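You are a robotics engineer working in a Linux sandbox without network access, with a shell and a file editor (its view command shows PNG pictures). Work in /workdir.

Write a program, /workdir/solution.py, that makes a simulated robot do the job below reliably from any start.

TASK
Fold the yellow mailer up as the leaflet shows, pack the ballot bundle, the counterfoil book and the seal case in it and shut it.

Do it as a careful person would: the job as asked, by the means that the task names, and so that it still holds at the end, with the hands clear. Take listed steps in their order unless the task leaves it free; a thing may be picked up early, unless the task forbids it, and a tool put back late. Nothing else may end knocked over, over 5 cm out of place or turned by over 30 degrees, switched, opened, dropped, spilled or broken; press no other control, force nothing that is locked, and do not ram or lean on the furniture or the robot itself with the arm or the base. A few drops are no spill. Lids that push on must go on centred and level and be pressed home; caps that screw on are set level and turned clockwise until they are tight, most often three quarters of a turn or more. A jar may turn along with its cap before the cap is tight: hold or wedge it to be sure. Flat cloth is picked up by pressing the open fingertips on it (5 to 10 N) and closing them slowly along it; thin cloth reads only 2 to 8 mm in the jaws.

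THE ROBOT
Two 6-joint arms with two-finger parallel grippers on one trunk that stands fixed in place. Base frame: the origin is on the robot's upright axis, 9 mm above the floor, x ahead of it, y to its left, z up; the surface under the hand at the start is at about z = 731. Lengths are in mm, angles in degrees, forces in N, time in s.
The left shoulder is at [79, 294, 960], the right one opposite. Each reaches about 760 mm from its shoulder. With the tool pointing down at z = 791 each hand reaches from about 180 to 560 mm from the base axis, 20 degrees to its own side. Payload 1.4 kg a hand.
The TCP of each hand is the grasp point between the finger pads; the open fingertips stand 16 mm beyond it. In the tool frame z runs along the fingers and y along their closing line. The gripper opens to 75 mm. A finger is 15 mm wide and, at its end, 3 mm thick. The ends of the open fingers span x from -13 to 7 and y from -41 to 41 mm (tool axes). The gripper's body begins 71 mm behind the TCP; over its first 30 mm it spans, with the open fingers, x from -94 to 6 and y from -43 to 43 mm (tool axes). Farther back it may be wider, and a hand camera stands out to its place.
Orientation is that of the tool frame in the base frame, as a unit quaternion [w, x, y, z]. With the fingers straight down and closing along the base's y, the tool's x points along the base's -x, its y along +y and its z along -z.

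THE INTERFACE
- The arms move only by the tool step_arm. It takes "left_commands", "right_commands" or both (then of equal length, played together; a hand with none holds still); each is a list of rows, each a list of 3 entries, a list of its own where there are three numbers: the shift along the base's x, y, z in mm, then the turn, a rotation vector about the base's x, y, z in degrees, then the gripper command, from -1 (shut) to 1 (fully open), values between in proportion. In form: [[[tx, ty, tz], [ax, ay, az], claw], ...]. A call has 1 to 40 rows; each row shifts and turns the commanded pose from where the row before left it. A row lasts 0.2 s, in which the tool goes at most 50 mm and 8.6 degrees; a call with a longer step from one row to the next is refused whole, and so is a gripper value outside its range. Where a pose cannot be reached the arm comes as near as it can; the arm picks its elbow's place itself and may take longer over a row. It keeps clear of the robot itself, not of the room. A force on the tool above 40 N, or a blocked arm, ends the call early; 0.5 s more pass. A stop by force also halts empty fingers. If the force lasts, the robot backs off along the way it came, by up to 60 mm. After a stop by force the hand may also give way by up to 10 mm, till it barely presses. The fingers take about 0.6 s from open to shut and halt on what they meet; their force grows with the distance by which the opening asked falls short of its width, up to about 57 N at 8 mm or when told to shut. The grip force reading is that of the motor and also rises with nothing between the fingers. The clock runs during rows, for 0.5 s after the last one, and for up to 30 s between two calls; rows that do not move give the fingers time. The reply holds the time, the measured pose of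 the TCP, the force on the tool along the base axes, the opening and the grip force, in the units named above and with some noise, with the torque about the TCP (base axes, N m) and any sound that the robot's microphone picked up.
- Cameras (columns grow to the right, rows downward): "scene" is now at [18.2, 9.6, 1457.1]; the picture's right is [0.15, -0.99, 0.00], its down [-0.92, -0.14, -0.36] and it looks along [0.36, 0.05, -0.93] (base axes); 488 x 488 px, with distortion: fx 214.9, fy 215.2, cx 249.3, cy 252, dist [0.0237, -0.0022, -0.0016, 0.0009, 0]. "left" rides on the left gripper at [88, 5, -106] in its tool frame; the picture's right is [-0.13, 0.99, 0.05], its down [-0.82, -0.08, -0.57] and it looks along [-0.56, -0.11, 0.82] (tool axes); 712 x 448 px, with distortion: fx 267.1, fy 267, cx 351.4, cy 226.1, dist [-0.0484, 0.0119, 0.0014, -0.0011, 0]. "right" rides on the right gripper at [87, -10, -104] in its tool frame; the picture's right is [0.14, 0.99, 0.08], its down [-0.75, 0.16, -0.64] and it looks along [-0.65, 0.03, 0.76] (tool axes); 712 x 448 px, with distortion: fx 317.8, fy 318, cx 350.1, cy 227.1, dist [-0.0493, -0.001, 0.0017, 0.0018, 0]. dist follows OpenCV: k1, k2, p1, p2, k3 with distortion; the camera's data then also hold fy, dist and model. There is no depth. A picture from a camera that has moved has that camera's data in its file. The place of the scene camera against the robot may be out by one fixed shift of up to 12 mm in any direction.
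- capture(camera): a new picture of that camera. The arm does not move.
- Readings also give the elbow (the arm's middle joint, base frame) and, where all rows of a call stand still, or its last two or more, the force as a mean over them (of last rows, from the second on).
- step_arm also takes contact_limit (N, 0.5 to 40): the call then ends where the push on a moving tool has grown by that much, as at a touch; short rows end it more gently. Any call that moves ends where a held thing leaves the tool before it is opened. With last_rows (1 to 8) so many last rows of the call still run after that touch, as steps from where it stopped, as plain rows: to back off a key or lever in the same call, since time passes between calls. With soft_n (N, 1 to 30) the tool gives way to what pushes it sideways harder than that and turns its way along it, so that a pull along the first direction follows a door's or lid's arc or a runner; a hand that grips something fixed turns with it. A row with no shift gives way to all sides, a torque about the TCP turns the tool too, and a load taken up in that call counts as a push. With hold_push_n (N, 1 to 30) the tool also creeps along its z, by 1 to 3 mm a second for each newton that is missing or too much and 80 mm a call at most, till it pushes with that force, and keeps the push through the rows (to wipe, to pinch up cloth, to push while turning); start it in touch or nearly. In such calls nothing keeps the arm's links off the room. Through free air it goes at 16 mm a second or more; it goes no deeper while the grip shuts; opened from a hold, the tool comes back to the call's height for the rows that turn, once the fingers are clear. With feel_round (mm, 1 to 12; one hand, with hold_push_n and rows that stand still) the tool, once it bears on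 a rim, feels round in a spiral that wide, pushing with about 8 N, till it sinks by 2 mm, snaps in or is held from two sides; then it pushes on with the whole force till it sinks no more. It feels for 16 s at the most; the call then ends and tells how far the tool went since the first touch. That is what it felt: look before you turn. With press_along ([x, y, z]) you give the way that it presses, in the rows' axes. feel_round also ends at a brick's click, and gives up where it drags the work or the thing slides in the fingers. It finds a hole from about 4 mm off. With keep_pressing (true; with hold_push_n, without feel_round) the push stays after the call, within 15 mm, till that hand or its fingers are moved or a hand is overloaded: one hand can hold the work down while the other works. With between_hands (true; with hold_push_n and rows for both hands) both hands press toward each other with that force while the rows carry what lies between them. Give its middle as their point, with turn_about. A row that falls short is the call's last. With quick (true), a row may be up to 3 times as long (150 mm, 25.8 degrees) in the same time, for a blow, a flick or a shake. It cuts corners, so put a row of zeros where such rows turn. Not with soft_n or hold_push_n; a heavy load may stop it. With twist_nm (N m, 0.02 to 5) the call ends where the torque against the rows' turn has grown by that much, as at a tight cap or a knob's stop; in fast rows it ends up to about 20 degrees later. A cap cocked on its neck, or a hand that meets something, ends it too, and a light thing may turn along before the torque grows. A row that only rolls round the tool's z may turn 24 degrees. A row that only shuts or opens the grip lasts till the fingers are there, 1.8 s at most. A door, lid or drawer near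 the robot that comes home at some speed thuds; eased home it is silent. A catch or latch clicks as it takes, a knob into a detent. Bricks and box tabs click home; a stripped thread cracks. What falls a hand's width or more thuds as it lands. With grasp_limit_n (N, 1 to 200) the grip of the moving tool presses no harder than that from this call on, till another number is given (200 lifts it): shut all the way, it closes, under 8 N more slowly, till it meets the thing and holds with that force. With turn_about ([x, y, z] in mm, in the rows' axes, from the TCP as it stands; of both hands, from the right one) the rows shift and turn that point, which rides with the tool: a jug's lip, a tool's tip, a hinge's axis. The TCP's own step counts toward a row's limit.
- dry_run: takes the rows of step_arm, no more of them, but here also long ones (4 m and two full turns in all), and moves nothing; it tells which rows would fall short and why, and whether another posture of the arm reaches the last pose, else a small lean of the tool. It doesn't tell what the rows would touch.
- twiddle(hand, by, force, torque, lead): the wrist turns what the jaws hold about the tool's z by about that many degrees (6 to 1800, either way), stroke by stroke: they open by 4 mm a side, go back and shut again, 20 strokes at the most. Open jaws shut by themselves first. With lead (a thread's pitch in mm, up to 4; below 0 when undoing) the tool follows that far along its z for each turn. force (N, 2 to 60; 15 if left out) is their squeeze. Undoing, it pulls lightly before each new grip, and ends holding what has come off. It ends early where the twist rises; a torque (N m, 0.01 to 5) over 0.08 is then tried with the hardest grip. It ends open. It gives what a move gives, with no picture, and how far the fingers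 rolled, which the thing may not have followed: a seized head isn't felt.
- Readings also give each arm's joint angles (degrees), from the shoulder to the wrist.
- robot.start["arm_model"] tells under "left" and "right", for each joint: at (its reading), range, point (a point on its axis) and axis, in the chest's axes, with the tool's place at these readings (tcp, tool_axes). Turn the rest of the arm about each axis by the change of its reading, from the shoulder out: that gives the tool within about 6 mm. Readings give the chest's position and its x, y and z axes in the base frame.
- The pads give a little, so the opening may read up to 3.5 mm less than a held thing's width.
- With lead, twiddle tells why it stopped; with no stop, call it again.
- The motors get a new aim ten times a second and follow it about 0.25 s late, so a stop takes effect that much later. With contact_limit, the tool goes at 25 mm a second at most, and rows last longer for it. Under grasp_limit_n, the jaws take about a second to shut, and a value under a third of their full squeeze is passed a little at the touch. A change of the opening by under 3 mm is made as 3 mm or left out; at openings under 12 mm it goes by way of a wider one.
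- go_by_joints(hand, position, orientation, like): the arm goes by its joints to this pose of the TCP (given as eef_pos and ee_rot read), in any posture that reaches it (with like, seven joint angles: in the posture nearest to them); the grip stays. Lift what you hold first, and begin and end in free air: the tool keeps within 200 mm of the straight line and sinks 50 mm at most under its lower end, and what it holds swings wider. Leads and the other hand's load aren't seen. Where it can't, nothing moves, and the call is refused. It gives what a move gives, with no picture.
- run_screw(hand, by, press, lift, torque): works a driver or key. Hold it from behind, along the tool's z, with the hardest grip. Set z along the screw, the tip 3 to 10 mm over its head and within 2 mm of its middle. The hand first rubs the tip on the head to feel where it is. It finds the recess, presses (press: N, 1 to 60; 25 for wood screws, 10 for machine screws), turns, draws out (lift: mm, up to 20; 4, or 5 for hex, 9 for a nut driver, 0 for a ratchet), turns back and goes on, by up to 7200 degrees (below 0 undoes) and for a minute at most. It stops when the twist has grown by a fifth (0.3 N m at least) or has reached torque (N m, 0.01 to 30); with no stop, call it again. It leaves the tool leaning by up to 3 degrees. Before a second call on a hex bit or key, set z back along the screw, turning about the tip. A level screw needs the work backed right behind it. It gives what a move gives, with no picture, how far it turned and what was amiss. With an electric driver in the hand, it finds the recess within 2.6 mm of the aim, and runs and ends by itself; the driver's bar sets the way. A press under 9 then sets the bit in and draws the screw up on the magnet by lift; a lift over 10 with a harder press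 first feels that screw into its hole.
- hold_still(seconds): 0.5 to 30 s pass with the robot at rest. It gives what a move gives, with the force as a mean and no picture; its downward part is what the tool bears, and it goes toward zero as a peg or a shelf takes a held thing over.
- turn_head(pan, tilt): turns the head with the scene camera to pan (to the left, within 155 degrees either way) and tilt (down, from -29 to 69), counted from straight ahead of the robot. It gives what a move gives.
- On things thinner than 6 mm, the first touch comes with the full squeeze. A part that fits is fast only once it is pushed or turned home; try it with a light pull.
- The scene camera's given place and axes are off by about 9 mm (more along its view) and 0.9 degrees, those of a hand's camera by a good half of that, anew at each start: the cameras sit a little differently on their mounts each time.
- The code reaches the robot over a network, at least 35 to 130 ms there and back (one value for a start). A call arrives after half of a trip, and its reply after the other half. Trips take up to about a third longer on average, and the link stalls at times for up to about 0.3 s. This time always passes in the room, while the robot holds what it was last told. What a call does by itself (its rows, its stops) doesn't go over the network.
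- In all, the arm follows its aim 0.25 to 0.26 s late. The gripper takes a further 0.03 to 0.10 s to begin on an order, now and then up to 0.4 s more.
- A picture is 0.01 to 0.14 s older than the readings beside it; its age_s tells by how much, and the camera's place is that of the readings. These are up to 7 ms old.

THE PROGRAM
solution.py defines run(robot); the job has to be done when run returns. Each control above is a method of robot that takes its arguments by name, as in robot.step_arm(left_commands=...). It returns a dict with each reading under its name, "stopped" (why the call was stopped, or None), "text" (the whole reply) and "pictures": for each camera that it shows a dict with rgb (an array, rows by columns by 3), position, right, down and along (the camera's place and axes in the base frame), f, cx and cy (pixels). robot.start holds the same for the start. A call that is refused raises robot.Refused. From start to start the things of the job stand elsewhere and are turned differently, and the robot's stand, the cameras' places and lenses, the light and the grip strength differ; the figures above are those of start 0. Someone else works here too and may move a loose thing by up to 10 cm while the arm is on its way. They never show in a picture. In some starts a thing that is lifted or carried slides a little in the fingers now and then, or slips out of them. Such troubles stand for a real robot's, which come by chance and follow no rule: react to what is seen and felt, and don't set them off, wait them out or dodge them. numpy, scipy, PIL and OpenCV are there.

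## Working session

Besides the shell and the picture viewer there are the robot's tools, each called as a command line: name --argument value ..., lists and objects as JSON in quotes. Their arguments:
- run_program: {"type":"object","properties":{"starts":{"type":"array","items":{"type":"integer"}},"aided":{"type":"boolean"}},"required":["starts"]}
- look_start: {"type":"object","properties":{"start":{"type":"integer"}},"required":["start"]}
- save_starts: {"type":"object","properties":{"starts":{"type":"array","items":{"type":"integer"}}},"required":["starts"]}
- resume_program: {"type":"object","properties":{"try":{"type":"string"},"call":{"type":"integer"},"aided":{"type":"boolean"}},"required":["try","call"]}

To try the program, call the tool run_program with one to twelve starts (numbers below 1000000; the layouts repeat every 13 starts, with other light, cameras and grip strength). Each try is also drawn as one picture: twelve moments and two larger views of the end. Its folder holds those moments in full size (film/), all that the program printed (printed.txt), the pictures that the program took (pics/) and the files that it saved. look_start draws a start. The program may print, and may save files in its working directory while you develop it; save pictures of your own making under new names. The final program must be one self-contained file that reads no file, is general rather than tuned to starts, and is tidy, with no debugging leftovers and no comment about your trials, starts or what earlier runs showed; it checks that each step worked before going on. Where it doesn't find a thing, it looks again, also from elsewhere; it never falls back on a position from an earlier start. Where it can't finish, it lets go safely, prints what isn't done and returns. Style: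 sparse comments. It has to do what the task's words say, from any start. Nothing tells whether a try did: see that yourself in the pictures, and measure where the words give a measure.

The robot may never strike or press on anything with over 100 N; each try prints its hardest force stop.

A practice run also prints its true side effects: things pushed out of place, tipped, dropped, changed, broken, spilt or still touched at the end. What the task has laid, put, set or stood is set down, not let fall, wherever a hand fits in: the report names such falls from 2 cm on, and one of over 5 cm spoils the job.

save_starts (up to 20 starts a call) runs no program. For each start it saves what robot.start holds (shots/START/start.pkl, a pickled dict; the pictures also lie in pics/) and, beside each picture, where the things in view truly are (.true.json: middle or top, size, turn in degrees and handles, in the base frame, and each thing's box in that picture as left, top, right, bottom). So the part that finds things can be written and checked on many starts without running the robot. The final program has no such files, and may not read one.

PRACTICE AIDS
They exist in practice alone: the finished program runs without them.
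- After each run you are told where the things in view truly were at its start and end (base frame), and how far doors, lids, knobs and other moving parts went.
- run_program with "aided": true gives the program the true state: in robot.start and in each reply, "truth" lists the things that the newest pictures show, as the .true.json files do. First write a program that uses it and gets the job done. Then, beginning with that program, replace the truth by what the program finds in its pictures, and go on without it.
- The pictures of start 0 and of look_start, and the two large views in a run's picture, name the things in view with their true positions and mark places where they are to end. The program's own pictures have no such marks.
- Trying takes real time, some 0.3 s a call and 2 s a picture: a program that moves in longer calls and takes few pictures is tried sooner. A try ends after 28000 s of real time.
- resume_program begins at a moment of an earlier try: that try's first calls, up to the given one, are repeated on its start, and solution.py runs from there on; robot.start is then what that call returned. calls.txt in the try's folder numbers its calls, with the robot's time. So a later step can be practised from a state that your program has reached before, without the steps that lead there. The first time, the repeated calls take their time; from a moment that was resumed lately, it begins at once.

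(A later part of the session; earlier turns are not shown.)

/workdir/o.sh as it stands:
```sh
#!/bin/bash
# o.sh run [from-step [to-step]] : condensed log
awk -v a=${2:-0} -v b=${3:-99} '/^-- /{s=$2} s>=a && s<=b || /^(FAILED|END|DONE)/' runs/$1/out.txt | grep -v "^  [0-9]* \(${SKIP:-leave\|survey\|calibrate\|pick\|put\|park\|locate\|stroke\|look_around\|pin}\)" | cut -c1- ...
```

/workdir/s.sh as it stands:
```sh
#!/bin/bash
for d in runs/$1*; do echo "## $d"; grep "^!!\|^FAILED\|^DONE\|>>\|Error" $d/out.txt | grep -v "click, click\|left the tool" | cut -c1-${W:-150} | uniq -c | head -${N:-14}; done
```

run_program --starts '[78,79,80,81,82,83,84,85,86,88]' --aided true

```text
start 78: the program ran to its end; ended at 848 s after 434 calls; force stops 0; side effects: none; picture: runs/093_start78/film.png
truly, at the start (base frame, mm): yellow mailer middle [376.0, -18.0, 738.0], turned -98.0 degrees; ballot bundle middle [529.0, 333.0, 745.0], turned 98.0 degrees; yellow mailer inside top [380.0, -18.0, 740.0], turned -98.0 degrees; counterfoil book middle [549.0, -268.0, 745.0], turned 46.0 degrees; seal case middle [283.0, 393.0, 745.0], turned 85.0 degrees; yellow mailer right front ear middle [258.0, -138.0, 738.0], turned to -0.0 degrees (shut 90.0, open 0.0); yellow mailer front wall middle [275.0, -4.0, 738.0], turned to 0.0 degrees (shut 90.0, open 0.0); yellow mailer left front ear middle [294.0, 130.0, 738.0], turned to -0.0 degrees (shut 90.0, open 0.0); yellow mailer right outer wall middle [357.0, -161.0, 738.0], turned to -0.0 degrees (shut 90.0, open 0.0); yellow mailer left wall top middle [401.0, 166.0, 738.0], turned to 0.0 degrees (shut 90.0, open 0.0); yellow mailer left outer wall middle [396.0, 126.0, 738.0], turned to 0.0 degrees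 (shut 90.0, open 0.0); yellow mailer left inner wall middle [406.0, 205.0, 738.0], turned to 0.0 degrees (shut 90.0, open 0.0); yellow mailer right wall top middle [352.0, -201.0, 738.0], turned to 0.0 degrees (shut 90.0, open 0.0); yellow mailer right inner wall middle [347.0, -240.0, 738.0], turned to 0.0 degrees (shut 90.0, open 0.0); yellow mailer right back ear middle [459.0, -165.0, 738.0], turned to -0.0 degrees (shut 90.0, open 0.0); yellow mailer back wall middle [479.0, -31.0, 738.0], turned to 0.0 degrees (shut 90.0, open 0.0)
truly, at the end (base frame, mm): yellow mailer middle [411.0, -2.0, 738.0], turned -85.0 degrees; yellow mailer right wall top middle [420.0, -107.0, 812.0], turned to 85.9 degrees (shut 90.0, open 0.0); yellow mailer left wall top middle [403.0, 103.0, 812.0], turned to 83.7 degrees (shut 90.0, open 0.0); yellow mailer right front ear middle [383.0, -109.0, 774.0], turned to 89.6 degrees (shut 90.0, open 0.0); yellow mailer left front ear middle [366.0, 100.0, 774.0], turned to 89.6 degrees (shut 90.0, open 0.0); yellow mailer right outer wall middle [420.0, -110.0, 775.0], turned to 89.6 degrees (shut 90.0, open 0.0); yellow mailer left outer wall middle [403.0, 107.0, 775.0], turned to 89.7 degrees (shut 90.0, open 0.0); yellow mailer right inner wall middle [419.0, -103.0, 776.0], turned to 93.5 degrees (shut 90.0, open 0.0); yellow mailer left inner wall middle [403.0, 99.0, 776.0], turned to 95.7 degrees (shut 90.0, open 0.0); yellow mailer right lid wing middle [419.0, -97.0, 782.0], turned to 93.3 degrees (shut 90.0, open 0.0); yellow mailer left lid wing middle [404.0, 94.0, 782.0], turned to 93.0 degrees (shut 90.0, open 0.0); yellow mailer lid middle [412.0, -2.0, 809.0], turned to 91.0 degrees (shut 90.0, open 0.0); yellow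 mailer front wall middle [345.0, -7.0, 775.0], turned to 89.3 degrees (shut 90.0, open 0.0); yellow mailer tuck flap middle [348.0, -7.0, 774.0], turned to 88.7 degrees (shut 90.0, open 0.0); leaflet middle [750.0, -361.0, 870.0], turned -90.0 degrees
truly, parts that move: yellow mailer right front ear turns from 90 (shut) to 0 (open) degrees: -0 at the start, -72.5 to 171.9 on the way, 89.6 at the end; yellow mailer front wall turns from 90 (shut) to 0 (open) degrees: 0 at the start, 0 to 159.8 on the way, 89.3 at the end; yellow mailer left front ear turns from 90 (shut) to 0 (open) degrees: -0 at the start, -72.5 to 171.9 on the way, 89.6 at the end; yellow mailer right outer wall turns from 90 (shut) to 0 (open) degrees: -0 at the start, -0 to 90.3 on the way, 89.6 at the end; yellow mailer left wall top turns from 90 (shut) to 0 (open) degrees: 0 at the start, -0.1 to 85.1 on the way, 83.7 at the end; yellow mailer left outer wall turns from 90 (shut) to 0 (open) degrees: 0 at the start, 0 to 90.4 on the way, 89.7 at the end; yellow mailer left inner wall turns from 90 (shut) to 0 (open) degrees: 0 at the start, 0 to 111.5 on the way, 95.7 at the end; yellow mailer right wall top turns from 90 (shut) to 0 (open) degrees: 0 at the start, -0.3 to 94 on the way, 85.9 at the end

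start 79: the program ran to its end; ended at 985 s after 488 calls; force stops 0; side effects: none; picture: runs/093_start79/film.png
truly, at the start (base frame, mm): yellow mailer middle [393.0, -127.0, 732.0], turned -87.0 degrees; ballot bundle middle [598.0, 215.0, 738.0], turned 31.0 degrees; yellow mailer inside top [397.0, -127.0, 733.0], turned -87.0 degrees; counterfoil book middle [619.0, 84.0, 738.0], turned -165.0 degrees; seal case middle [498.0, -422.0, 738.0], turned -43.0 degrees; yellow mailer left inner wall middle [383.0, 97.0, 732.0], turned to 0.0 degrees (shut 90.0, open 0.0); yellow mailer left wall top middle [384.0, 58.0, 732.0], turned to 0.0 degrees (shut 90.0, open 0.0); yellow mailer left outer wall middle [386.0, 18.0, 732.0], turned to 0.0 degrees (shut 90.0, open 0.0); yellow mailer left front ear middle [285.0, 3.0, 732.0], turned to -0.0 degrees (shut 90.0, open 0.0); yellow mailer right front ear middle [298.0, -267.0, 732.0], turned to -0.0 degrees (shut 90.0, open 0.0); yellow mailer right outer wall middle [400.0, -272.0, 732.0], turned to -0.0 degrees (shut 90.0, open 0.0); yellow mailer front wall middle [290.0, -132.0, 732.0], turned to 0.0 degrees (shut 90.0, open 0.0); yellow mailer right wall top middle [402.0, -312.0, 732.0], turned to 0.0 degrees (shut 90.0, open 0.0); yellow mailer left back ear middle [488.0, 13.0, 732.0], turned to 0.0 degrees (shut 90.0, open 0.0); yellow mailer right inner wall middle [404.0, -351.0, 732.0], turned to 0.0 degrees (shut 90.0, open 0.0); yellow mailer right back ear middle [501.0, -257.0, 732.0], turned to 0.0 degrees (shut 90.0, open 0.0)
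truly, at the end (base frame, mm): yellow mailer middle [417.0, -2.0, 732.0], turned -86.0 degrees; yellow mailer left wall top middle [411.0, 103.0, 806.0], turned to 78.8 degrees (shut 90.0, open 0.0); yellow mailer right wall top middle [424.0, -107.0, 805.0], turned to 88.5 degrees (shut 90.0, open 0.0); yellow mailer right front ear middle [387.0, -110.0, 767.0], turned to 89.6 degrees (shut 90.0, open 0.0); yellow mailer left front ear middle [374.0, 100.0, 767.0], turned to 89.6 degrees (shut 90.0, open 0.0); yellow mailer left outer wall middle [410.0, 106.0, 769.0], turned to 89.7 degrees (shut 90.0, open 0.0); yellow mailer right outer wall middle [424.0, -111.0, 769.0], turned to 89.6 degrees (shut 90.0, open 0.0); yellow mailer left inner wall middle [411.0, 99.0, 770.0], turned to 100.5 degrees (shut 90.0, open 0.0); yellow mailer right inner wall middle [423.0, -104.0, 769.0], turned to 90.9 degrees (shut 90.0, open 0.0); yellow mailer right lid wing middle [423.0, -97.0, 775.0], turned to 94.2 degrees (shut 90.0, open 0.0); yellow mailer front wall middle [350.0, -6.0, 768.0], turned to 89.3 degrees (shut 90.0, open 0.0); yellow mailer lid middle [417.0, -2.0, 802.0], turned to 91.0 degrees (shut 90.0, open 0.0); yellow mailer tuck flap middle [353.0, -6.0, 767.0], turned to 88.7 degrees (shut 90.0, open 0.0)
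truly, parts that move: yellow mailer left inner wall turns from 90 (shut) to 0 (open) degrees: 0 at the start, 0 to 107.4 on the way, 100.5 at the end; yellow mailer left wall top turns from 90 (shut) to 0 (open) degrees: 0 at the start, -0.1 to 80.5 on the way, 78.8 at the end; yellow mailer left outer wall turns from 90 (shut) to 0 (open) degrees: 0 at the start, 0 to 90.4 on the way, 89.7 at the end; yellow mailer left front ear turns from 90 (shut) to 0 (open) degrees: -0 at the start, -72 to 171.9 on the way, 89.6 at the end; yellow mailer right front ear turns from 90 (shut) to 0 (open) degrees: -0 at the start, -72 to 171.9 on the way, 89.6 at the end; yellow mailer right outer wall turns from 90 (shut) to 0 (open) degrees: -0 at the start, -0 to 90.3 on the way, 89.6 at the end; yellow mailer front wall turns from 90 (shut) to 0 (open) degrees: 0 at the start, 0 to 159.6 on the way, 89.3 at the end; yellow mailer right wall top turns from 90 (shut) to 0 (open) degrees: 0 at the start, -0.3 to 96 on the way, 88.5 at the end

start 80: the program ran to its end; ended at 975 s after 504 calls; force stops 0; side effects: none; picture: runs/093_start80/film.png
truly, at the start (base frame, mm): yellow mailer middle [405.0, 147.0, 745.0], turned -83.0 degrees; ballot bundle middle [606.0, 421.0, 752.0], turned 79.0 degrees; yellow mailer inside top [409.0, 148.0, 747.0], turned -83.0 degrees; counterfoil book middle [472.0, -287.0, 752.0], turned -18.0 degrees; seal case middle [417.0, 557.0, 752.0], turned -45.0 degrees; yellow mailer right front ear middle [319.0, 2.0, 745.0], turned to -0.0 degrees (shut 90.0, open 0.0); yellow mailer front wall middle [303.0, 136.0, 745.0], turned to 0.0 degrees (shut 90.0, open 0.0); yellow mailer left front ear middle [288.0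, 270.0, 745.0], turned to -0.0 degrees (shut 90.0, open 0.0); yellow mailer right outer wall middle [422.0, 3.0, 745.0], turned to -0.0 degrees (shut 90.0, open 0.0); yellow mailer right wall top middle [426.0, -36.0, 745.0], turned to 0.0 degrees (shut 90.0, open 0.0); yellow mailer right inner wall middle [431.0, -75.0, 745.0], turned to 0.0 degrees (shut 90.0, open 0.0); yellow mailer left wall top middle [384.0, 331.0, 745.0], turned to 0.0 degrees (shut 90.0, open 0.0); yellow mailer left outer wall middle [388.0, 291.0, 745.0], turned to 0.0 degrees (shut 90.0, open 0.0); yellow mailer left inner wall middle [379.0, 370.0, 745.0], turned to 0.0 degrees (shut 90.0, open 0.0); yellow mailer right back ear middle [521.0, 25.0, 745.0], turned to 0.0 degrees (shut 90.0, open 0.0); yellow mailer back wall middle [507.0, 159.0, 745.0], turned to -0.0 degrees (shut 90.0, open 0.0)
truly, at the end (base frame, mm): yellow mailer middle [401.0, -4.0, 745.0], turned -86.0 degrees; yellow mailer right wall top middle [409.0, -109.0, 818.0], turned to 89.4 degrees (shut 90.0, open 0.0); yellow mailer left wall top middle [393.0, 101.0, 819.0], turned to 81.9 degrees (shut 90.0, open 0.0); yellow mailer right front ear middle [372.0, -111.0, 781.0], turned to 89.6 degrees (shut 90.0, open 0.0); yellow mailer left front ear middle [357.0, 99.0, 781.0], turned to 89.6 degrees (shut 90.0, open 0.0); yellow mailer right outer wall middle [409.0, -112.0, 782.0], turned to 89.6 degrees (shut 90.0, open 0.0); yellow mailer left outer wall middle [393.0, 105.0, 782.0], turned to 89.7 degrees (shut 90.0, open 0.0); yellow mailer right inner wall middle [408.0, -105.0, 782.0], turned to 90.1 degrees (shut 90.0, open 0.0); yellow mailer right lid wing middle [408.0, -99.0, 788.0], turned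 to 92.6 degrees (shut 90.0, open 0.0); yellow mailer left inner wall middle [394.0, 97.0, 783.0], turned to 97.5 degrees (shut 90.0, open 0.0); yellow mailer front wall middle [334.0, -9.0, 782.0], turned to 89.3 degrees (shut 90.0, open 0.0); yellow mailer tuck flap middle [337.0, -8.0, 781.0], turned to 88.7 degrees (shut 90.0, open 0.0); yellow mailer lid middle [401.0, -4.0, 816.0], turned to 91.0 degrees (shut 90.0, open 0.0)
truly, parts that move: yellow mailer right front ear turns from 90 (shut) to 0 (open) degrees: -0 at the start, -73 to 172 on the way, 89.6 at the end; yellow mailer front wall turns from 90 (shut) to 0 (open) degrees: 0 at the start, 0 to 160 on the way, 89.3 at the end; yellow mailer left front ear turns from 90 (shut) to 0 (open) degrees: -0 at the start, -73 to 171.9 on the way, 89.6 at the end; yellow mailer right outer wall turns from 90 (shut) to 0 (open) degrees: -0 at the start, -0 to 90.3 on the way, 89.6 at the end; yellow mailer right wall top turns from 90 (shut) to 0 (open) degrees: 0 at the start, -0.3 to 96.2 on the way, 89.4 at the end; yellow mailer right inner wall turns from 90 (shut) to 0 (open) degrees: 0 at the start, 0 to 101.5 on the way, 90.1 at the end; yellow mailer left wall top turns from 90 (shut) to 0 (open) degrees: 0 at the start, -0.1 to 83.6 on the way, 81.9 at the end; yellow mailer left outer wall turns from 90 (shut) to 0 (open) degrees: 0 at the start, 0 to 90.4 on the way, 89.7 at the end

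start 81: the program ran to its end; ended at 909 s after 468 calls; force stops 0; side effects: none; picture: runs/093_start81/film.png
truly, at the start (base frame, mm): yellow mailer middle [409.0, -86.0, 739.0], turned -80.0 degrees; ballot bundle middle [350.0, 406.0, 746.0], turned 54.0 degrees; yellow mailer inside top [413.0, -85.0, 741.0], turned -80.0 degrees; counterfoil book middle [287.0, -505.0, 746.0], turned 94.0 degrees; seal case middle [588.0, 281.0, 746.0], turned 7.0 degrees; yellow mailer left inner wall middle [371.0, 135.0, 739.0], turned to 0.0 degrees (shut 90.0, open 0.0); yellow mailer left wall top middle [377.0, 96.0, 739.0], turned to 0.0 degrees (shut 90.0, open 0.0); yellow mailer left outer wall middle [384.0, 57.0, 739.0], turned to 0.0 degrees (shut 90.0, open 0.0); yellow mailer left front ear middle [286.0, 30.0, 739.0], turned to -0.0 degrees (shut 90.0, open 0.0); yellow mailer left back ear middle [486.0, 65.0, 739.0], turned to 0.0 degrees (shut 90.0, open 0.0); yellow mailer front wall middle [308.0, -103.0, 739.0], turned to 0.0 degrees (shut 90.0, open 0.0); yellow mailer right front ear middle [332.0, -236.0, 739.0], turned to -0.0 degrees (shut 90.0, open 0.0); yellow mailer right outer wall middle [433.0, -229.0, 739.0], turned to -0.0 degrees (shut 90.0, open 0.0); yellow mailer right wall top middle [440.0, -268.0, 739.0], turned to 0.0 degrees (shut 90.0, open 0.0); yellow mailer left lid wing middle [590.0, 72.0, 739.0], turned to 0.0 degrees (shut 90.0, open 0.0); yellow mailer right inner wall middle [447.0, -307.0, 739.0], turned to 0.0 degrees (shut 90.0, open 0.0)
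truly, at the end (base frame, mm): yellow mailer middle [401.0, -2.0, 739.0], turned -86.0 degrees; yellow mailer left wall top middle [394.0, 103.0, 813.0], turned to 79.8 degrees (shut 90.0, open 0.0); yellow mailer right wall top middle [409.0, -107.0, 813.0], turned to 85.9 degrees (shut 90.0, open 0.0); yellow mailer right front ear middle [372.0, -109.0, 775.0], turned to 89.6 degrees (shut 90.0, open 0.0); yellow mailer right outer wall middle [409.0, -110.0, 776.0], turned to 89.6 degrees (shut 90.0, open 0.0); yellow mailer left outer wall middle [394.0, 107.0, 776.0], turned to 89.7 degrees (shut 90.0, open 0.0); yellow mailer right inner wall middle [408.0, -103.0, 777.0], turned to 93.5 degrees (shut 90.0, open 0.0); yellow mailer left inner wall middle [394.0, 100.0, 778.0], turned to 99.5 degrees (shut 90.0, open 0.0); yellow mailer right lid wing middle [408.0, -97.0, 783.0], turned to 92.7 degrees (shut 90.0, open 0.0); yellow mailer front wall middle [334.0, -6.0, 776.0], turned to 89.3 degrees (shut 90.0, open 0.0); yellow mailer lid middle [401.0, -2.0, 810.0], turned to 91.0 degrees (shut 90.0, open 0.0); yellow mailer tuck flap middle [337.0, -6.0, 775.0], turned to 88.7 degrees (shut 90.0, open 0.0); leaflet middle [760.0, -412.0, 871.0], turned -97.0 degrees
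truly, parts that move: yellow mailer left inner wall turns from 90 (shut) to 0 (open) degrees: 0 at the start, 0 to 110.4 on the way, 99.5 at the end; yellow mailer left wall top turns from 90 (shut) to 0 (open) degrees: 0 at the start, -0.1 to 81.8 on the way, 79.8 at the end; yellow mailer left outer wall turns from 90 (shut) to 0 (open) degrees: 0 at the start, 0 to 90.4 on the way, 89.7 at the end; yellow mailer left front ear turns from 90 (shut) to 0 (open) degrees: -0 at the start, -74.7 to 172 on the way, 89.6 at the end; yellow mailer left back ear turns from 90 (shut) to 0 (open) degrees: 0 at the start, -29.1 to 157.2 on the way, 89.6 at the end; yellow mailer front wall turns from 90 (shut) to 0 (open) degrees: 0 at the start, 0 to 160.5 on the way, 89.3 at the end; yellow mailer right front ear turns from 90 (shut) to 0 (open) degrees: -0 at the start, -74.7 to 172 on the way, 89.6 at the end; yellow mailer right outer wall turns from 90 (shut) to 0 (open) degrees: -0 at the start, -0 to 90.3 on the way, 89.6 at the end

start 82: the program ran to its end; ended at 877 s after 441 calls; force stops 0; side effects: none; picture: runs/093_start82/film.png
truly, at the start (base frame, mm): yellow mailer middle [328.0, 6.0, 751.0], turned -83.0 degrees; ballot bundle middle [310.0, 371.0, 757.0], turned 10.0 degrees; yellow mailer inside top [332.0, 6.0, 752.0], turned -83.0 degrees; counterfoil book middle [461.0, -371.0, 757.0], turned 94.0 degrees; seal case middle [419.0, 287.0, 757.0], turned 99.0 degrees; yellow mailer front wall middle [226.0, -6.0, 751.0], turned to 0.0 degrees (shut 90.0, open 0.0); yellow mailer right front ear middle [243.0, -140.0, 751.0], turned to -0.0 degrees (shut 90.0, open 0.0); yellow mailer right outer wall middle [345.0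, -138.0, 751.0], turned to -0.0 degrees (shut 90.0, open 0.0); yellow mailer left inner wall middle [302.0, 228.0, 751.0], turned to 0.0 degrees (shut 90.0, open 0.0); yellow mailer left wall top middle [306.0, 189.0, 751.0], turned to 0.0 degrees (shut 90.0, open 0.0); yellow mailer right wall top middle [350.0, -178.0, 751.0], turned to 0.0 degrees (shut 90.0, open 0.0); yellow mailer left outer wall middle [311.0, 150.0, 751.0], turned to 0.0 degrees (shut 90.0, open 0.0); yellow mailer left back ear middle [413.0, 152.0, 751.0], turned to 0.0 degrees (shut 90.0, open 0.0); yellow mailer back wall middle [431.0, 18.0, 751.0], turned to -0.0 degrees (shut 90.0, open 0.0); yellow mailer right inner wall middle [355.0, -217.0, 751.0], turned to 0.0 degrees (shut 90.0, open 0.0); yellow mailer right back ear middle [445.0, -116.0, 751.0], turned to 0.0 degrees (shut 90.0, open 0.0)
truly, at the end (base frame, mm): yellow mailer middle [409.0, 0.0, 751.0], turned -86.0 degrees; yellow mailer left wall top middle [401.0, 104.0, 824.0], turned to 84.2 degrees (shut 90.0, open 0.0); yellow mailer right wall top middle [416.0, -105.0, 824.0], turned to 88.8 degrees (shut 90.0, open 0.0); yellow mailer right front ear middle [379.0, -108.0, 786.0], turned to 89.6 degrees (shut 90.0, open 0.0); yellow mailer left front ear middle [364.0, 102.0, 786.0], turned to 89.6 degrees (shut 90.0, open 0.0); yellow mailer left outer wall middle [401.0, 108.0, 787.0], turned to 89.7 degrees (shut 90.0, open 0.0); yellow mailer right outer wall middle [416.0, -109.0, 787.0], turned to 89.6 degrees (shut 90.0, open 0.0); yellow mailer left inner wall middle [401.0, 101.0, 788.0], turned to 95.2 degrees (shut 90.0, open 0.0); yellow mailer left lid wing middle [402.0, 94.0, 794.0], turned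 to 94.3 degrees (shut 90.0, open 0.0); yellow mailer right inner wall middle [416.0, -102.0, 788.0], turned to 90.6 degrees (shut 90.0, open 0.0); yellow mailer right lid wing middle [416.0, -96.0, 794.0], turned to 93.2 degrees (shut 90.0, open 0.0); yellow mailer front wall middle [342.0, -5.0, 787.0], turned to 89.3 degrees (shut 90.0, open 0.0); yellow mailer tuck flap middle [345.0, -5.0, 786.0], turned to 88.7 degrees (shut 90.0, open 0.0); yellow mailer lid middle [409.0, 0.0, 821.0], turned to 91.0 degrees (shut 90.0, open 0.0); leaflet middle [764.0, -293.0, 882.0], turned -84.0 degrees
truly, parts that move: yellow mailer front wall turns from 90 (shut) to 0 (open) degrees: 0 at the start, 0 to 160.4 on the way, 89.3 at the end; yellow mailer right front ear turns from 90 (shut) to 0 (open) degrees: -0 at the start, -74.4 to 172 on the way, 89.6 at the end; yellow mailer right outer wall turns from 90 (shut) to 0 (open) degrees: -0 at the start, -0 to 90.3 on the way, 89.6 at the end; yellow mailer left inner wall turns from 90 (shut) to 0 (open) degrees: 0 at the start, 0 to 110 on the way, 95.2 at the end; yellow mailer left wall top turns from 90 (shut) to 0 (open) degrees: 0 at the start, -0.1 to 85.8 on the way, 84.2 at the end; yellow mailer right wall top turns from 90 (shut) to 0 (open) degrees: 0 at the start, -0.3 to 96.6 on the way, 88.8 at the end; yellow mailer left outer wall turns from 90 (shut) to 0 (open) degrees: 0 at the start, 0 to 90.4 on the way, 89.7 at the end; yellow mailer left back ear turns from 90 (shut) to 0 (open) degrees: 0 at the start, -29.5 to 160.4 on the way, 89.6 at the end

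start 83: the program ran to its end; ended at 880 s after 449 calls; force stops 0; side effects: none; picture: runs/093_start83/film.png
truly, at the start (base frame, mm): yellow mailer middle [403.0, -46.0, 742.0], turned -87.0 degrees; ballot bundle middle [501.0, 243.0, 749.0], turned -57.0 degrees; yellow mailer inside top [407.0, -45.0, 744.0], turned -87.0 degrees; counterfoil book middle [681.0, 256.0, 749.0], turned 109.0 degrees; seal case middle [340.0, -484.0, 749.0], turned 71.0 degrees; yellow mailer right front ear middle [308.0, -186.0, 742.0], turned to -0.0 degrees (shut 90.0, open 0.0); yellow mailer right outer wall middle [410.0, -190.0, 742.0], turned to 0.0 degrees (shut 90.0, open 0.0); yellow mailer right wall top middle [412.0, -230.0, 742.0], turned to 0.0 degrees (shut 90.0, open 0.0); yellow mailer right inner wall middle [414.0, -270.0, 742.0], turned to 0.0 degrees (shut 90.0, open 0.0); yellow mailer front wall middle [300.0, -51.0, 742.0], turned to 0.0 degrees (shut 90.0, open 0.0); yellow mailer right back ear middle [511.0, -175.0, 742.0], turned to 0.0 degrees (shut 90.0, open 0.0); yellow mailer back wall middle [506.0, -40.0, 742.0], turned to -0.0 degrees (shut 90.0, open 0.0); yellow mailer right lid wing middle [614.0, -160.0, 742.0], turned to 0.0 degrees (shut 90.0, open 0.0); yellow mailer left front ear middle [295.0, 84.0, 742.0], turned to -0.0 degrees (shut 90.0, open 0.0); yellow mailer left outer wall middle [396.0, 99.0, 742.0], turned to 0.0 degrees (shut 90.0, open 0.0); yellow mailer lid middle [607.0, -35.0, 742.0], turned to 0.0 degrees (shut 90.0, open 0.0)
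truly, at the end (base frame, mm): yellow mailer middle [419.0, 3.0, 742.0], turned -87.0 degrees; yellow mailer right wall top middle [423.0, -102.0, 815.0], turned to 86.0 degrees (shut 90.0, open 0.0); yellow mailer left wall top middle [414.0, 108.0, 816.0], turned to 79.2 degrees (shut 90.0, open 0.0); yellow mailer right front ear middle [387.0, -104.0, 778.0], turned to 89.6 degrees (shut 90.0, open 0.0); yellow mailer left front ear middle [377.0, 106.0, 778.0], turned to 89.6 degrees (shut 90.0, open 0.0); yellow mailer right outer wall middle [423.0, -106.0, 779.0], turned to 89.6 degrees (shut 90.0, open 0.0); yellow mailer left outer wall middle [414.0, 111.0, 779.0], turned to 89.7 degrees (shut 90.0, open 0.0); yellow mailer right inner wall middle [423.0, -99.0, 780.0], turned to 93.4 degrees (shut 90.0, open 0.0); yellow mailer right lid wing middle [423.0, -93.0, 785.0], turned to 93.0 degrees (shut 90.0, open 0.0); yellow mailer left inner wall middle [414.0, 104.0, 780.0], turned to 100.1 degrees (shut 90.0, open 0.0); yellow mailer lid middle [419.0, 3.0, 813.0], turned to 91.0 degrees (shut 90.0, open 0.0); yellow mailer front wall middle [352.0, 0.0, 778.0], turned to 89.3 degrees (shut 90.0, open 0.0); yellow mailer tuck flap middle [355.0, 0.0, 777.0], turned to 88.7 degrees (shut 90.0, open 0.0); leaflet middle [694.0, -433.0, 873.0], turned -100.0 degrees
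truly, parts that move: yellow mailer right front ear turns from 90 (shut) to 0 (open) degrees: -0 at the start, -74.4 to 172 on the way, 89.6 at the end; yellow mailer right outer wall turns from 90 (shut) to 0 (open) degrees: 0 at the start, 0 to 90.3 on the way, 89.6 at the end; yellow mailer right wall top turns from 90 (shut) to 0 (open) degrees: 0 at the start, -0.3 to 94.5 on the way, 86 at the end; yellow mailer right inner wall turns from 90 (shut) to 0 (open) degrees: 0 at the start, 0 to 109.4 on the way, 93.4 at the end; yellow mailer front wall turns from 90 (shut) to 0 (open) degrees: 0 at the start, 0 to 160.4 on the way, 89.3 at the end; yellow mailer right back ear turns from 90 (shut) to 0 (open) degrees: 0 at the start, -29.1 to 167.1 on the way, 89.6 at the end; yellow mailer back wall turns from 90 (shut) to 0 (open) degrees: -0 at the start, -0.8 to 149.3 on the way, 91 at the end; yellow mailer right lid wing turns from 90 (shut) to 0 (open) degrees: 0 at the start, 0 to 169.5 on the way, 93 at the end

start 84: the program ran to its end; ended at 982 s after 511 calls; force stops 0; side effects: none; picture: runs/093_start84/film.png
truly, at the start (base frame, mm): yellow mailer middle [305.0, -95.0, 739.0], turned -77.0 degrees; ballot bundle middle [440.0, 167.0, 746.0], turned -73.0 degrees; yellow mailer inside top [309.0, -94.0, 741.0], turned -77.0 degrees; counterfoil book middle [233.0, 263.0, 746.0], turned -50.0 degrees; seal case middle [394.0, -409.0, 746.0], turned -104.0 degrees; yellow mailer left wall top middle [264.0, 85.0, 739.0], turned to 0.0 degrees (shut 90.0, open 0.0); yellow mailer left back ear middle [374.0, 59.0, 739.0], turned to 0.0 degrees (shut 90.0, open 0.0); yellow mailer left outer wall middle [273.0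, 47.0, 739.0], turned to 0.0 degrees (shut 90.0, open 0.0); yellow mailer left inner wall middle [256.0, 124.0, 739.0], turned to 0.0 degrees (shut 90.0, open 0.0); yellow mailer left lid wing middle [478.0, 72.0, 739.0], turned to 0.0 degrees (shut 90.0, open 0.0); yellow mailer left front ear middle [176.0, 14.0, 739.0], turned to -0.0 degrees (shut 90.0, open 0.0); yellow mailer right outer wall middle [337.0, -236.0, 739.0], turned to -0.0 degrees (shut 90.0, open 0.0); yellow mailer right front ear middle [236.0, -249.0, 739.0], turned to -0.0 degrees (shut 90.0, open 0.0); yellow mailer back wall middle [406.0, -72.0, 739.0], turned to -0.0 degrees (shut 90.0, open 0.0); yellow mailer front wall middle [205.0, -117.0, 739.0], turned to 0.0 degrees (shut 90.0, open 0.0); yellow mailer right wall top middle [346.0, -275.0, 739.0], turned to 0.0 degrees (shut 90.0, open 0.0)
truly, at the end (base frame, mm): yellow mailer middle [415.0, 4.0, 739.0], turned -87.0 degrees; yellow mailer left wall top middle [410.0, 109.0, 813.0], turned to 79.4 degrees (shut 90.0, open 0.0); yellow mailer right wall top middle [419.0, -102.0, 813.0], turned to 86.6 degrees (shut 90.0, open 0.0); yellow mailer right front ear middle [383.0, -103.0, 775.0], turned to 89.6 degrees (shut 90.0, open 0.0); yellow mailer left front ear middle [373.0, 107.0, 775.0], turned to 89.6 degrees (shut 90.0, open 0.0); yellow mailer left outer wall middle [410.0, 112.0, 776.0], turned to 89.7 degrees (shut 90.0, open 0.0); yellow mailer right outer wall middle [420.0, -105.0, 776.0], turned to 89.6 degrees (shut 90.0, open 0.0); yellow mailer left inner wall middle [410.0, 105.0, 778.0], turned to 100.0 degrees (shut 90.0, open 0.0); yellow mailer right inner wall middle [419.0, -98.0, 777.0], turned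 to 92.8 degrees (shut 90.0, open 0.0); yellow mailer right lid wing middle [420.0, -92.0, 782.0], turned to 92.2 degrees (shut 90.0, open 0.0); yellow mailer lid middle [415.0, 4.0, 810.0], turned to 91.0 degrees (shut 90.0, open 0.0); yellow mailer front wall middle [348.0, 0.0, 776.0], turned to 89.3 degrees (shut 90.0, open 0.0); yellow mailer tuck flap middle [351.0, 1.0, 775.0], turned to 88.7 degrees (shut 90.0, open 0.0); leaflet middle [701.0, -457.0, 871.0], turned -92.0 degrees
truly, parts that move: yellow mailer left wall top turns from 90 (shut) to 0 (open) degrees: 0 at the start, -0.1 to 81.1 on the way, 79.4 at the end; yellow mailer left back ear turns from 90 (shut) to 0 (open) degrees: 0 at the start, -28.5 to 156.9 on the way, 89.6 at the end; yellow mailer left outer wall turns from 90 (shut) to 0 (open) degrees: 0 at the start, 0 to 90.4 on the way, 89.7 at the end; yellow mailer left inner wall turns from 90 (shut) to 0 (open) degrees: 0 at the start, 0 to 112.2 on the way, 100 at the end; yellow mailer left lid wing turns from 90 (shut) to 0 (open) degrees: 0 at the start, 0 to 170.6 on the way, 93.5 at the end; yellow mailer left front ear turns from 90 (shut) to 0 (open) degrees: -0 at the start, -71.3 to 171.9 on the way, 89.6 at the end; yellow mailer right outer wall turns from 90 (shut) to 0 (open) degrees: -0 at the start, -0 to 90.3 on the way, 89.6 at the end; yellow mailer right front ear turns from 90 (shut) to 0 (open) degrees: -0 at the start, -71.3 to 172 on the way, 89.6 at the end

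start 85: the program ran to its end; ended at 990 s after 516 calls; force stops 0; side effects: none; picture: runs/093_start85/film.png
truly, at the start (base frame, mm): yellow mailer middle [408.0, 133.0, 749.0], turned -112.0 degrees; ballot bundle middle [374.0, -290.0, 755.0], turned 0.0 degrees; yellow mailer inside top [411.0, 131.0, 750.0], turned -112.0 degrees; counterfoil book middle [297.0, 485.0, 755.0], turned 135.0 degrees; seal case middle [449.0, 475.0, 755.0], turned -91.0 degrees; yellow mailer right front ear middle [262.0, 46.0, 749.0], turned to -0.0 degrees (shut 90.0, open 0.0); yellow mailer left front ear middle [365.0, 296.0, 749.0], turned to -0.0 degrees (shut 90.0, open 0.0); yellow mailer right outer wall middle [353.0, -1.0, 749.0], turned to -0.0 degrees (shut 90.0, open 0.0); yellow mailer right wall top middle [338.0, -38.0, 749.0], turned to 0.0 degrees (shut 90.0, open 0.0); yellow mailer right inner wall middle [323.0, -75.0, 749.0], turned to 0.0 degrees (shut 90.0, open 0.0); yellow mailer front wall middle [313.0, 172.0, 749.0], turned to 0.0 degrees (shut 90.0, open 0.0); yellow mailer left outer wall middle [463.0, 267.0, 749.0], turned to 0.0 degrees (shut 90.0, open 0.0); yellow mailer left wall top middle [478.0, 304.0, 749.0], turned to 0.0 degrees (shut 90.0, open 0.0); yellow mailer left inner wall middle [492.0, 340.0, 749.0], turned to 0.0 degrees (shut 90.0, open 0.0); yellow mailer right back ear middle [451.0, -31.0, 749.0], turned to 0.0 degrees (shut 90.0, open 0.0); yellow mailer back wall middle [503.0, 94.0, 749.0], turned to -0.0 degrees (shut 90.0, open 0.0)
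truly, at the end (base frame, mm): yellow mailer middle [409.0, 2.0, 749.0], turned -86.0 degrees; yellow mailer left wall top middle [402.0, 107.0, 822.0], turned to 82.1 degrees (shut 90.0, open 0.0); yellow mailer right wall top middle [416.0, -102.0, 822.0], turned to 88.7 degrees (shut 90.0, open 0.0); yellow mailer right front ear middle [379.0, -105.0, 784.0], turned to 89.6 degrees (shut 90.0, open 0.0); yellow mailer left front ear middle [365.0, 105.0, 784.0], turned to 89.6 degrees (shut 90.0, open 0.0); yellow mailer left outer wall middle [401.0, 111.0, 786.0], turned to 89.7 degrees (shut 90.0, open 0.0); yellow mailer right outer wall middle [416.0, -106.0, 786.0], turned to 89.6 degrees (shut 90.0, open 0.0); yellow mailer left inner wall middle [402.0, 104.0, 787.0], turned to 97.3 degrees (shut 90.0, open 0.0); yellow mailer right inner wall middle [416.0, -99.0, 786.0], turned to 90.7 degrees (shut 90.0, open 0.0); yellow mailer right lid wing middle [416.0, -93.0, 792.0], turned to 92.3 degrees (shut 90.0, open 0.0); yellow mailer front wall middle [342.0, -2.0, 785.0], turned to 89.3 degrees (shut 90.0, open 0.0); yellow mailer tuck flap middle [345.0, -2.0, 784.0], turned to 88.7 degrees (shut 90.0, open 0.0); yellow mailer lid middle [409.0, 2.0, 819.0], turned to 91.0 degrees (shut 90.0, open 0.0); leaflet middle [759.0, -312.0, 880.0], turned -92.0 degrees
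truly, parts that move: yellow mailer right front ear turns from 90 (shut) to 0 (open) degrees: -0 at the start, -73.2 to 172 on the way, 89.6 at the end; yellow mailer left front ear turns from 90 (shut) to 0 (open) degrees: -0 at the start, -73.2 to 172 on the way, 89.6 at the end; yellow mailer right outer wall turns from 90 (shut) to 0 (open) degrees: -0 at the start, -0 to 90.3 on the way, 89.6 at the end; yellow mailer right wall top turns from 90 (shut) to 0 (open) degrees: 0 at the start, -0.3 to 94.4 on the way, 88.7 at the end; yellow mailer right inner wall turns from 90 (shut) to 0 (open) degrees: 0 at the start, 0 to 106.6 on the way, 90.7 at the end; yellow mailer front wall turns from 90 (shut) to 0 (open) degrees: 0 at the start, 0 to 160 on the way, 89.3 at the end; yellow mailer left outer wall turns from 90 (shut) to 0 (open) degrees: 0 at the start, 0 to 90.4 on the way, 89.7 at the end; yellow mailer left wall top turns from 90 (shut) to 0 (open) degrees: 0 at the start, -0.1 to 83.5 on the way, 82.1 at the end

start 86: the program ran to its end; ended at 1029 s after 541 calls; force stops 0; side effects: none; picture: runs/093_start86/film.png
truly, at the start (base frame, mm): yellow mailer middle [413.0, 3.0, 739.0], turned -59.0 degrees; ballot bundle middle [379.0, -323.0, 746.0], turned -178.0 degrees; yellow mailer inside top [416.0, 5.0, 741.0], turned -59.0 degrees; counterfoil book middle [446.0, 327.0, 746.0], turned 106.0 degrees; seal case middle [653.0, 295.0, 746.0], turned 177.0 degrees; yellow mailer left wall top middle [317.0, 161.0, 739.0], turned to 0.0 degrees (shut 90.0, open 0.0); yellow mailer left inner wall middle [297.0, 195.0, 739.0], turned to 0.0 degrees (shut 90.0, open 0.0); yellow mailer left outer wall middle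 [338.0, 127.0, 739.0], turned to 0.0 degrees (shut 90.0, open 0.0); yellow mailer left back ear middle [430.0, 171.0, 739.0], turned to 0.0 degrees (shut 90.0, open 0.0); yellow mailer left front ear middle [256.0, 66.0, 739.0], turned to -0.0 degrees (shut 90.0, open 0.0); yellow mailer front wall middle [325.0, -50.0, 739.0], turned to 0.0 degrees (shut 90.0, open 0.0); yellow mailer left lid wing middle [524.0, 215.0, 739.0], turned to 0.0 degrees (shut 90.0, open 0.0); yellow mailer back wall middle [501.0, 56.0, 739.0], turned to -0.0 degrees (shut 90.0, open 0.0); yellow mailer right front ear middle [396.0, -165.0, 739.0], turned to -0.0 degrees (shut 90.0, open 0.0); yellow mailer lid middle [588.0, 108.0, 739.0], turned to 0.0 degrees (shut 90.0, open 0.0); yellow mailer right outer wall middle [488.0, -121.0, 739.0], turned to 0.0 degrees (shut 90.0, open 0.0)
truly, at the end (base frame, mm): yellow mailer middle [405.0, -1.0, 739.0], turned -86.0 degrees; yellow mailer left wall top middle [399.0, 104.0, 813.0], turned to 81.0 degrees (shut 90.0, open 0.0); yellow mailer right wall top middle [412.0, -106.0, 812.0], turned to 87.4 degrees (shut 90.0, open 0.0); yellow mailer right front ear middle [375.0, -109.0, 775.0], turned to 89.6 degrees (shut 90.0, open 0.0); yellow mailer left front ear middle [362.0, 101.0, 775.0], turned to 89.6 degrees (shut 90.0, open 0.0); yellow mailer left outer wall middle [399.0, 107.0, 776.0], turned to 89.7 degrees (shut 90.0, open 0.0); yellow mailer right outer wall middle [412.0, -110.0, 776.0], turned to 89.6 degrees (shut 90.0, open 0.0); yellow mailer left inner wall middle [399.0, 100.0, 777.0], turned to 98.4 degrees (shut 90.0, open 0.0); yellow mailer right inner wall middle [411.0, -103.0, 777.0], turned to 92.1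 degrees (shut 90.0, open 0.0); yellow mailer right lid wing middle [412.0, -96.0, 782.0], turned to 94.0 degrees (shut 90.0, open 0.0); yellow mailer front wall middle [338.0, -6.0, 775.0], turned to 89.3 degrees (shut 90.0, open 0.0); yellow mailer lid middle [405.0, -1.0, 810.0], turned to 91.0 degrees (shut 90.0, open 0.0); yellow mailer tuck flap middle [341.0, -5.0, 774.0], turned to 88.7 degrees (shut 90.0, open 0.0); yellow mailer back wall middle [471.0, 3.0, 776.0], turned to 91.0 degrees (shut 90.0, open 0.0); leaflet middle [735.0, -371.0, 870.0], turned -91.0 degrees
truly, parts that move: yellow mailer left wall top turns from 90 (shut) to 0 (open) degrees: 0 at the start, -0.2 to 83.2 on the way, 81 at the end; yellow mailer left inner wall turns from 90 (shut) to 0 (open) degrees: 0 at the start, 0 to 110.4 on the way, 98.4 at the end; yellow mailer left outer wall turns from 90 (shut) to 0 (open) degrees: 0 at the start, 0 to 90.4 on the way, 89.7 at the end; yellow mailer left back ear turns from 90 (shut) to 0 (open) degrees: 0 at the start, -29.7 to 160.4 on the way, 89.6 at the end; yellow mailer left front ear turns from 90 (shut) to 0 (open) degrees: -0 at the start, -74.1 to 172 on the way, 89.6 at the end; yellow mailer front wall turns from 90 (shut) to 0 (open) degrees: 0 at the start, 0 to 160.3 on the way, 89.3 at the end; yellow mailer left lid wing turns from 90 (shut) to 0 (open) degrees: 0 at the start, 0 to 170.6 on the way, 93.6 at the end; yellow mailer back wall turns from 90 (shut) to 0 (open) degrees: -0 at the start, -0.8 to 149.4 on the way, 91 at the end

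start 88: the program ran to its end; ended at 1120 s after 619 calls; force stops 0; side effects: none; picture: runs/093_start88/film.png
truly, at the start (base frame, mm): yellow mailer middle [423.0, 74.0, 733.0], turned 138.0 degrees; ballot bundle middle [580.0, 318.0, 739.0], turned 157.0 degrees; yellow mailer inside top [420.0, 71.0, 734.0], turned 138.0 degrees; counterfoil book middle [425.0, -389.0, 739.0], turned -175.0 degrees; seal case middle [436.0, 374.0, 739.0], turned 131.0 degrees; yellow mailer lid middle [285.0, -77.0, 733.0], turned to -0.0 degrees (shut 90.0, open 0.0); yellow mailer right lid wing middle [193.0, 6.0, 733.0], turned to 0.0 degrees (shut 90.0, open 0.0); yellow mailer back wall middle [353.0, -2.0, 733.0], turned to -0.0 degrees (shut 90.0, open 0.0); yellow mailer tuck flap middle [220.0, -150.0, 733.0], turned to -0.0 degrees (shut 90.0, open 0.0); yellow mailer right back ear middle [254.0, 90.0, 733.0], turned to 0.0 degrees (shut 90.0, open 0.0); yellow mailer left lid wing middle [377.0, -161.0, 733.0], turned to 0.0 degrees (shut 90.0, open 0.0); yellow mailer left back ear middle [455.0, -92.0, 733.0], turned to 0.0 degrees (shut 90.0, open 0.0); yellow mailer right outer wall middle [315.0, 172.0, 733.0], turned to -0.0 degrees (shut 90.0, open 0.0); yellow mailer right wall top middle [286.0, 198.0, 733.0], turned to 0.0 degrees (shut 90.0, open 0.0); yellow mailer left outer wall middle [530.0, -23.0, 733.0], turned to -0.0 degrees (shut 90.0, open 0.0); yellow mailer right inner wall middle [256.0, 225.0, 733.0], turned to 0.0 degrees (shut 90.0, open 0.0)
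truly, at the end (base frame, mm): yellow mailer middle [402.0, -1.0, 733.0], turned -85.0 degrees; yellow mailer left wall top middle [393.0, 104.0, 806.0], turned to 79.9 degrees (shut 90.0, open 0.0); yellow mailer right wall top middle [412.0, -105.0, 806.0], turned to 88.8 degrees (shut 90.0, open 0.0); yellow mailer right front ear middle [375.0, -109.0, 768.0], turned to 89.6 degrees (shut 90.0, open 0.0); yellow mailer left front ear middle [356.0, 101.0, 768.0], turned to 89.6 degrees (shut 90.0, open 0.0); yellow mailer left outer wall middle [393.0, 107.0, 769.0], turned to 89.7 degrees (shut 90.0, open 0.0); yellow mailer right outer wall middle [412.0, -109.0, 769.0], turned to 89.6 degrees (shut 90.0, open 0.0); yellow mailer left inner wall middle [393.0, 100.0, 771.0], turned to 99.5 degrees (shut 90.0, open 0.0); yellow mailer right inner wall middle [411.0, -102.0, 770.0], turned to 90.7 degrees (shut 90.0, open 0.0); yellow mailer right lid wing middle [411.0, -96.0, 776.0], turned to 93.2 degrees (shut 90.0, open 0.0); yellow mailer front wall middle [336.0, -7.0, 769.0], turned to 89.3 degrees (shut 90.0, open 0.0); yellow mailer tuck flap middle [339.0, -6.0, 768.0], turned to 88.7 degrees (shut 90.0, open 0.0); yellow mailer lid middle [403.0, -1.0, 803.0], turned to 91.0 degrees (shut 90.0, open 0.0); yellow mailer back wall middle [468.0, 5.0, 769.0], turned to 91.0 degrees (shut 90.0, open 0.0); leaflet middle [717.0, -437.0, 864.0], turned -102.0 degrees
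truly, parts that move: yellow mailer lid turns from 90 (shut) to 0 (open) degrees: -0 at the start, -15.6 to 91 on the way, 91 at the end; yellow mailer right lid wing turns from 90 (shut) to 0 (open) degrees: 0 at the start, -0.8 to 169.6 on the way, 93.2 at the end; yellow mailer back wall turns from 90 (shut) to 0 (open) degrees: -0 at the start, -0.8 to 149.7 on the way, 91 at the end; yellow mailer tuck flap turns from 90 (shut) to 0 (open) degrees: -0 at the start, -1.3 to 141 on the way, 88.7 at the end; yellow mailer right back ear turns from 90 (shut) to 0 (open) degrees: 0 at the start, -30.5 to 171.4 on the way, 89.6 at the end; yellow mailer left lid wing turns from 90 (shut) to 0 (open) degrees: 0 at the start, 0 to 170.6 on the way, 93 at the end; yellow mailer left back ear turns from 90 (shut) to 0 (open) degrees: 0 at the start, -30.5 to 161.2 on the way, 89.6 at the end; yellow mailer right outer wall turns from 90 (shut) to 0 (open) degrees: -0 at the start, -0 to 90.4 on the way, 89.6 at the end
```

```bash
cd /workdir && ./s.sh 093
```

```text
## runs/093_start78
      1 DONE
## runs/093_start79
      1 DONE
## runs/093_start80
      1 !! put the ballot bundle aside: the ballot bundle is not under the hand
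      1 DONE
## runs/093_start81
      1 DONE
## runs/093_start82
      1 DONE
## runs/093_start83
      1 DONE
## runs/093_start84
      1 !! pack the counterfoil book: the counterfoil book is not in the hand
      1 DONE
## runs/093_start85
      1 !! put the ballot bundle aside: the ballot bundle is not in the hand
      1 !! fold the front: the finger slides down the wall
      1 DONE
## runs/093_start86
      1 DONE
## runs/093_start88
      1 DONE
```

```bash
cd /workdir && for s in 79 84; do SKIP='survey\|let_go\|leave\|press_lid\|release\|reach\|clamp\|first_side\|tow\|second' ./o.sh 093_start$s 11 12 | grep -v "see\|^END\|^DONE\|==" | cut -c1-130; grep -h "lt=\|rt=" runs/093_start$s/out.txt | awk '$1>330 && $1!="*"' | tail -8 | cut -c1-130; done; cat tmp/tab.py
```

```text
-- 11 roll the left wall in
  267 roll_over l[0 115 96]e[0 -2 3]F[0 1 -1]g62 r[-62 60 45]e[-6 8 -6]F[1 1 4]g3 box[0 -3 0] lbe=91 lo=90 lt=7 li=6
  268 roll_over l[8 84 55]e[-2 -3 0]F[-2 2 4]g63 r[-62 60 45]e[-6 9 -6]F[0 0 2]g3 box[0 -3 0] lbe=96 lt=47 li=60
  >> 272 ['stopped in row 15 (left hand): the held thing left the tool; the commanded pose is now the measured one']
  273 roll_in l[8 104 24]e[-2 -10 2]F[-1 -1 1]g9 box[-6 -12 -5] lfe=90 lt=74 li=106 rw=4
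  276 seat l[12 105 24]e[-1 -4 3]F[0 -1 0]g9 box[3 -6 -2] 
  277 seat l[12 105 24]e[-1 -4 3]F[1 -1 0]g15 box[3 -6 -2] 
  278 seat l[12 105 11]e[-3 -1 1]F[-2 1 5]g15 box[3 -5 -2] 
  >> 279 ['heard: click, click']
  281 seat l[12 105 11]e[-6 -3 -3]F[-2 0 17]g15 box[3 -5 -2] lt=80 li=99
  282 latch l[4 105 45]e[0 -2 -1]F[1 0 -1]g30 box[3 -4 -2] 
  283 latch l[-72 254 141]e[0 0 -1]F[-2 -1 0]g0 box[3 -4 -2] 
-- 12 roll the right wall in
  300 roll_over r[0 115 96]e[2 -1 6]F[0 0 -1]g62 l[-13 105 44]e[-4 0 -5]F[-1 2 6]g9 box[4 3 1] ro=89
  301 roll_over r[8 84 55]e[-2 -1 -2]F[-2 1 1]g62 l[-13 105 44]e[-4 1 -6]F[-2 0 4]g9 box[4 3 1] rt=96 ri=11
  302 roll_in r[8 104 24]e[5 -7 9]F[-2 2 7]g16 box[4 3 1] rfe=90 rt=75 ri=96
  303 seat r[12 105 24]e[2 -3 10]F[-2 0 5]g9 box[4 3 2] ri=107
  304 seat r[12 105 24]e[2 -2 8]F[-1 0 0]g15 box[4 3 2] rt=78 ri=101
  >> 305 ['heard: click, click']
  305 seat r[12 105 11]e[0 -1 1]F[-1 1 6]g15 box[4 3 2] 
  308 seat r[12 105 11]e[-2 -2 -3]F[0 0 15]g15 box[4 3 2] rt=89 ri=90
  309 latch r[4 105 45]e[1 0 -1]F[0 0 -1]g30 box[4 3 1] 
  310 latch r[-61 250 141]e[1 1 -1]F[-2 -1 0]g0 box[4 3 1] 
END f=89 b=91 lid=91 tuck=89 lfe=90 lbe=90 lo=90 lt=79 li=100 lw=94 rfe=90 rbe=90 ro=90 rt=88 ri=91 rw=94 wall 1486
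-- 11 roll the left wall in
  267 roll_over l[0 115 96]e[0 -2 3]F[-1 1 -1]g62 r[-67 61 45]e[-2 6 -3]F[1 2 7]g2 box[1 -1 0] lbe=91 lo=90 lt=8 li=7
  268 roll_over l[8 84 55]e[-2 -5 0]F[-2 1 2]g62 r[-67 61 45]e[-2 7 -3]F[0 0 4]g2 box[1 -1 0] lbe=95 lt=45 li=63
  272 roll_in l[8 104 24]e[-4 -11 2]F[-1 -2 3]g10 box[-7 -12 -5] lfe=90 lt=70 li=110 rw=4
  275 seat l[12 105 24]e[-2 -5 2]F[1 0 0]g8 box[4 -6 -2] 
  276 seat l[12 105 24]e[-1 -5 1]F[2 0 0]g15 box[4 -3 -2] li=107
  277 seat l[12 105 11]e[-1 -1 2]F[-2 1 5]g15 box[5 1 -2] 
  280 seat l[12 105 11]e[-3 0 -1]F[-1 0 18]g15 box[5 1 -2] 
  281 seat l[12 105 11]e[-3 1 -1]F[-2 1 16]g9 box[5 0 -2] li=109
  282 seat l[12 105 11]e[-3 -1 0]F[-1 0 15]g14 box[5 0 -2] 
  283 seat l[12 105 11]e[-3 1 -1]F[-2 1 14]g9 box[4 0 -2] 
  >> 284 ['heard: click, click']
  284 seat l[12 105 11]e[-3 -1 -1]F[-1 -1 14]g15 box[4 0 -2] lt=81 li=98
  285 latch l[4 105 45]e[-3 -2 -2]F[1 0 -1]g30 box[4 0 -2] 
  286 latch l[-70 255 135]e[0 2 -1]F[0 0 1]g1 box[4 0 -2] 
-- 12 roll the right wall in
  303 roll_over r[0 115 96]e[1 -1 3]F[-1 2 -2]g62 l[-12 106 44]e[-4 -1 -4]F[-3 2 6]g9 box[4 2 1] ro=90
  304 roll_over r[8 84 55]e[-3 0 -4]F[-3 1 2]g63 l[-12 106 44]e[-4 0 -4]F[-1 1 8]g9 box[4 2 1] rt=96 ri=11
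  305 roll_in r[8 104 24]e[4 -3 8]F[1 -1 0]g9 box[5 3 2] rfe=90 rt=71 ri=109
  306 seat r[12 105 24]e[3 -2 9]F[-2 -2 5]g8 box[6 3 2] 
  307 seat r[12 105 24]e[3 -1 8]F[-1 0 1]g14 box[6 3 2] 
  308 seat r[12 105 11]e[0 -1 2]F[-2 0 5]g15 box[6 3 2] 
  311 seat r[12 105 11]e[-1 0 -1]F[-1 1 17]g15 box[6 3 2] 
  >> 312 ['heard: click, click']
  312 seat r[12 105 11]e[-1 -1 -3]F[0 -1 18]g9 box[6 3 2] rt=86 ri=95
  313 seat r[12 105 11]e[-1 -3 -3]F[0 -1 15]g15 box[6 3 2] rt=88 ri=92
  314 latch r[4 105 45]e[0 1 -3]F[1 0 0]g30 box[6 3 2] 
  315 latch r[-63 249 135]e[0 -1 -3]F[-3 -1 0]g0 box[6 3 2] 
END f=89 b=91 lid=91 tuck=89 lfe=90 lbe=90 lo=90 lt=79 li=100 lw=94 rfe=90 rbe=90 ro=90 rt=87 ri=93 rw=92 wall 1505
import pickle,sys,glob,numpy as np
from math import sin,cos,radians as R
def rows(run,fns=('seat','roll_in','latch')):
    log=pickle.load(open(f'runs/{run}/log.pkl','rb'))
    for e in log:
        if e['call']!='step_arm': continue
        t={x['name'].replace('yellow mailer ',''):x for x in e['reply'].get('truth',[])}
        click='click' in e['reply']['text']
        if e.get('fn') in fns or click:
            h=(e.get('hands') or ['left'])[0]
            g=lambda n:t.get(n,{}).get('now',np.nan)
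            o,tp,i=g(h+' outer wall'),g(h+' wall top'),g(h+' inner wall')
            v=108.3+73*cos(R(o))+6.9*cos(R(o+tp))+70.5*cos(R(o+tp+i)); z=73*sin(R(o))+6.9*sin(R(o+tp))+70.5*sin(R(o+tp+i))
            F=e['last'][h+'_ft_force']
            yield f"{e['n']} {h[0]} {e.get('fn','')[:4]} o{o:.1f} t{tp:.1f} i{i:.1f} v{v:.1f} z{z:.1f} f{g('front wall'):.1f} b{g('back wall'):.1f} fe{g(h+' front ear'):.0f} be{g(h+' back ear'):.0f} F{F[2]:.0f} g{e['last'][h+'_opening']:.1f} q{e['last'][h+'_finger_force']:.0f} tl{t.get('yellow mailer',{}).get('tilt')} {'CLICK'*e['reply']['text'].count('click')}"
if __name__=='__main__':
    n=int(sys.argv[1])
    for run in sys.argv[2:]:
        print('##',run)
        for l in list(rows(run))[:n]: print(l)
```

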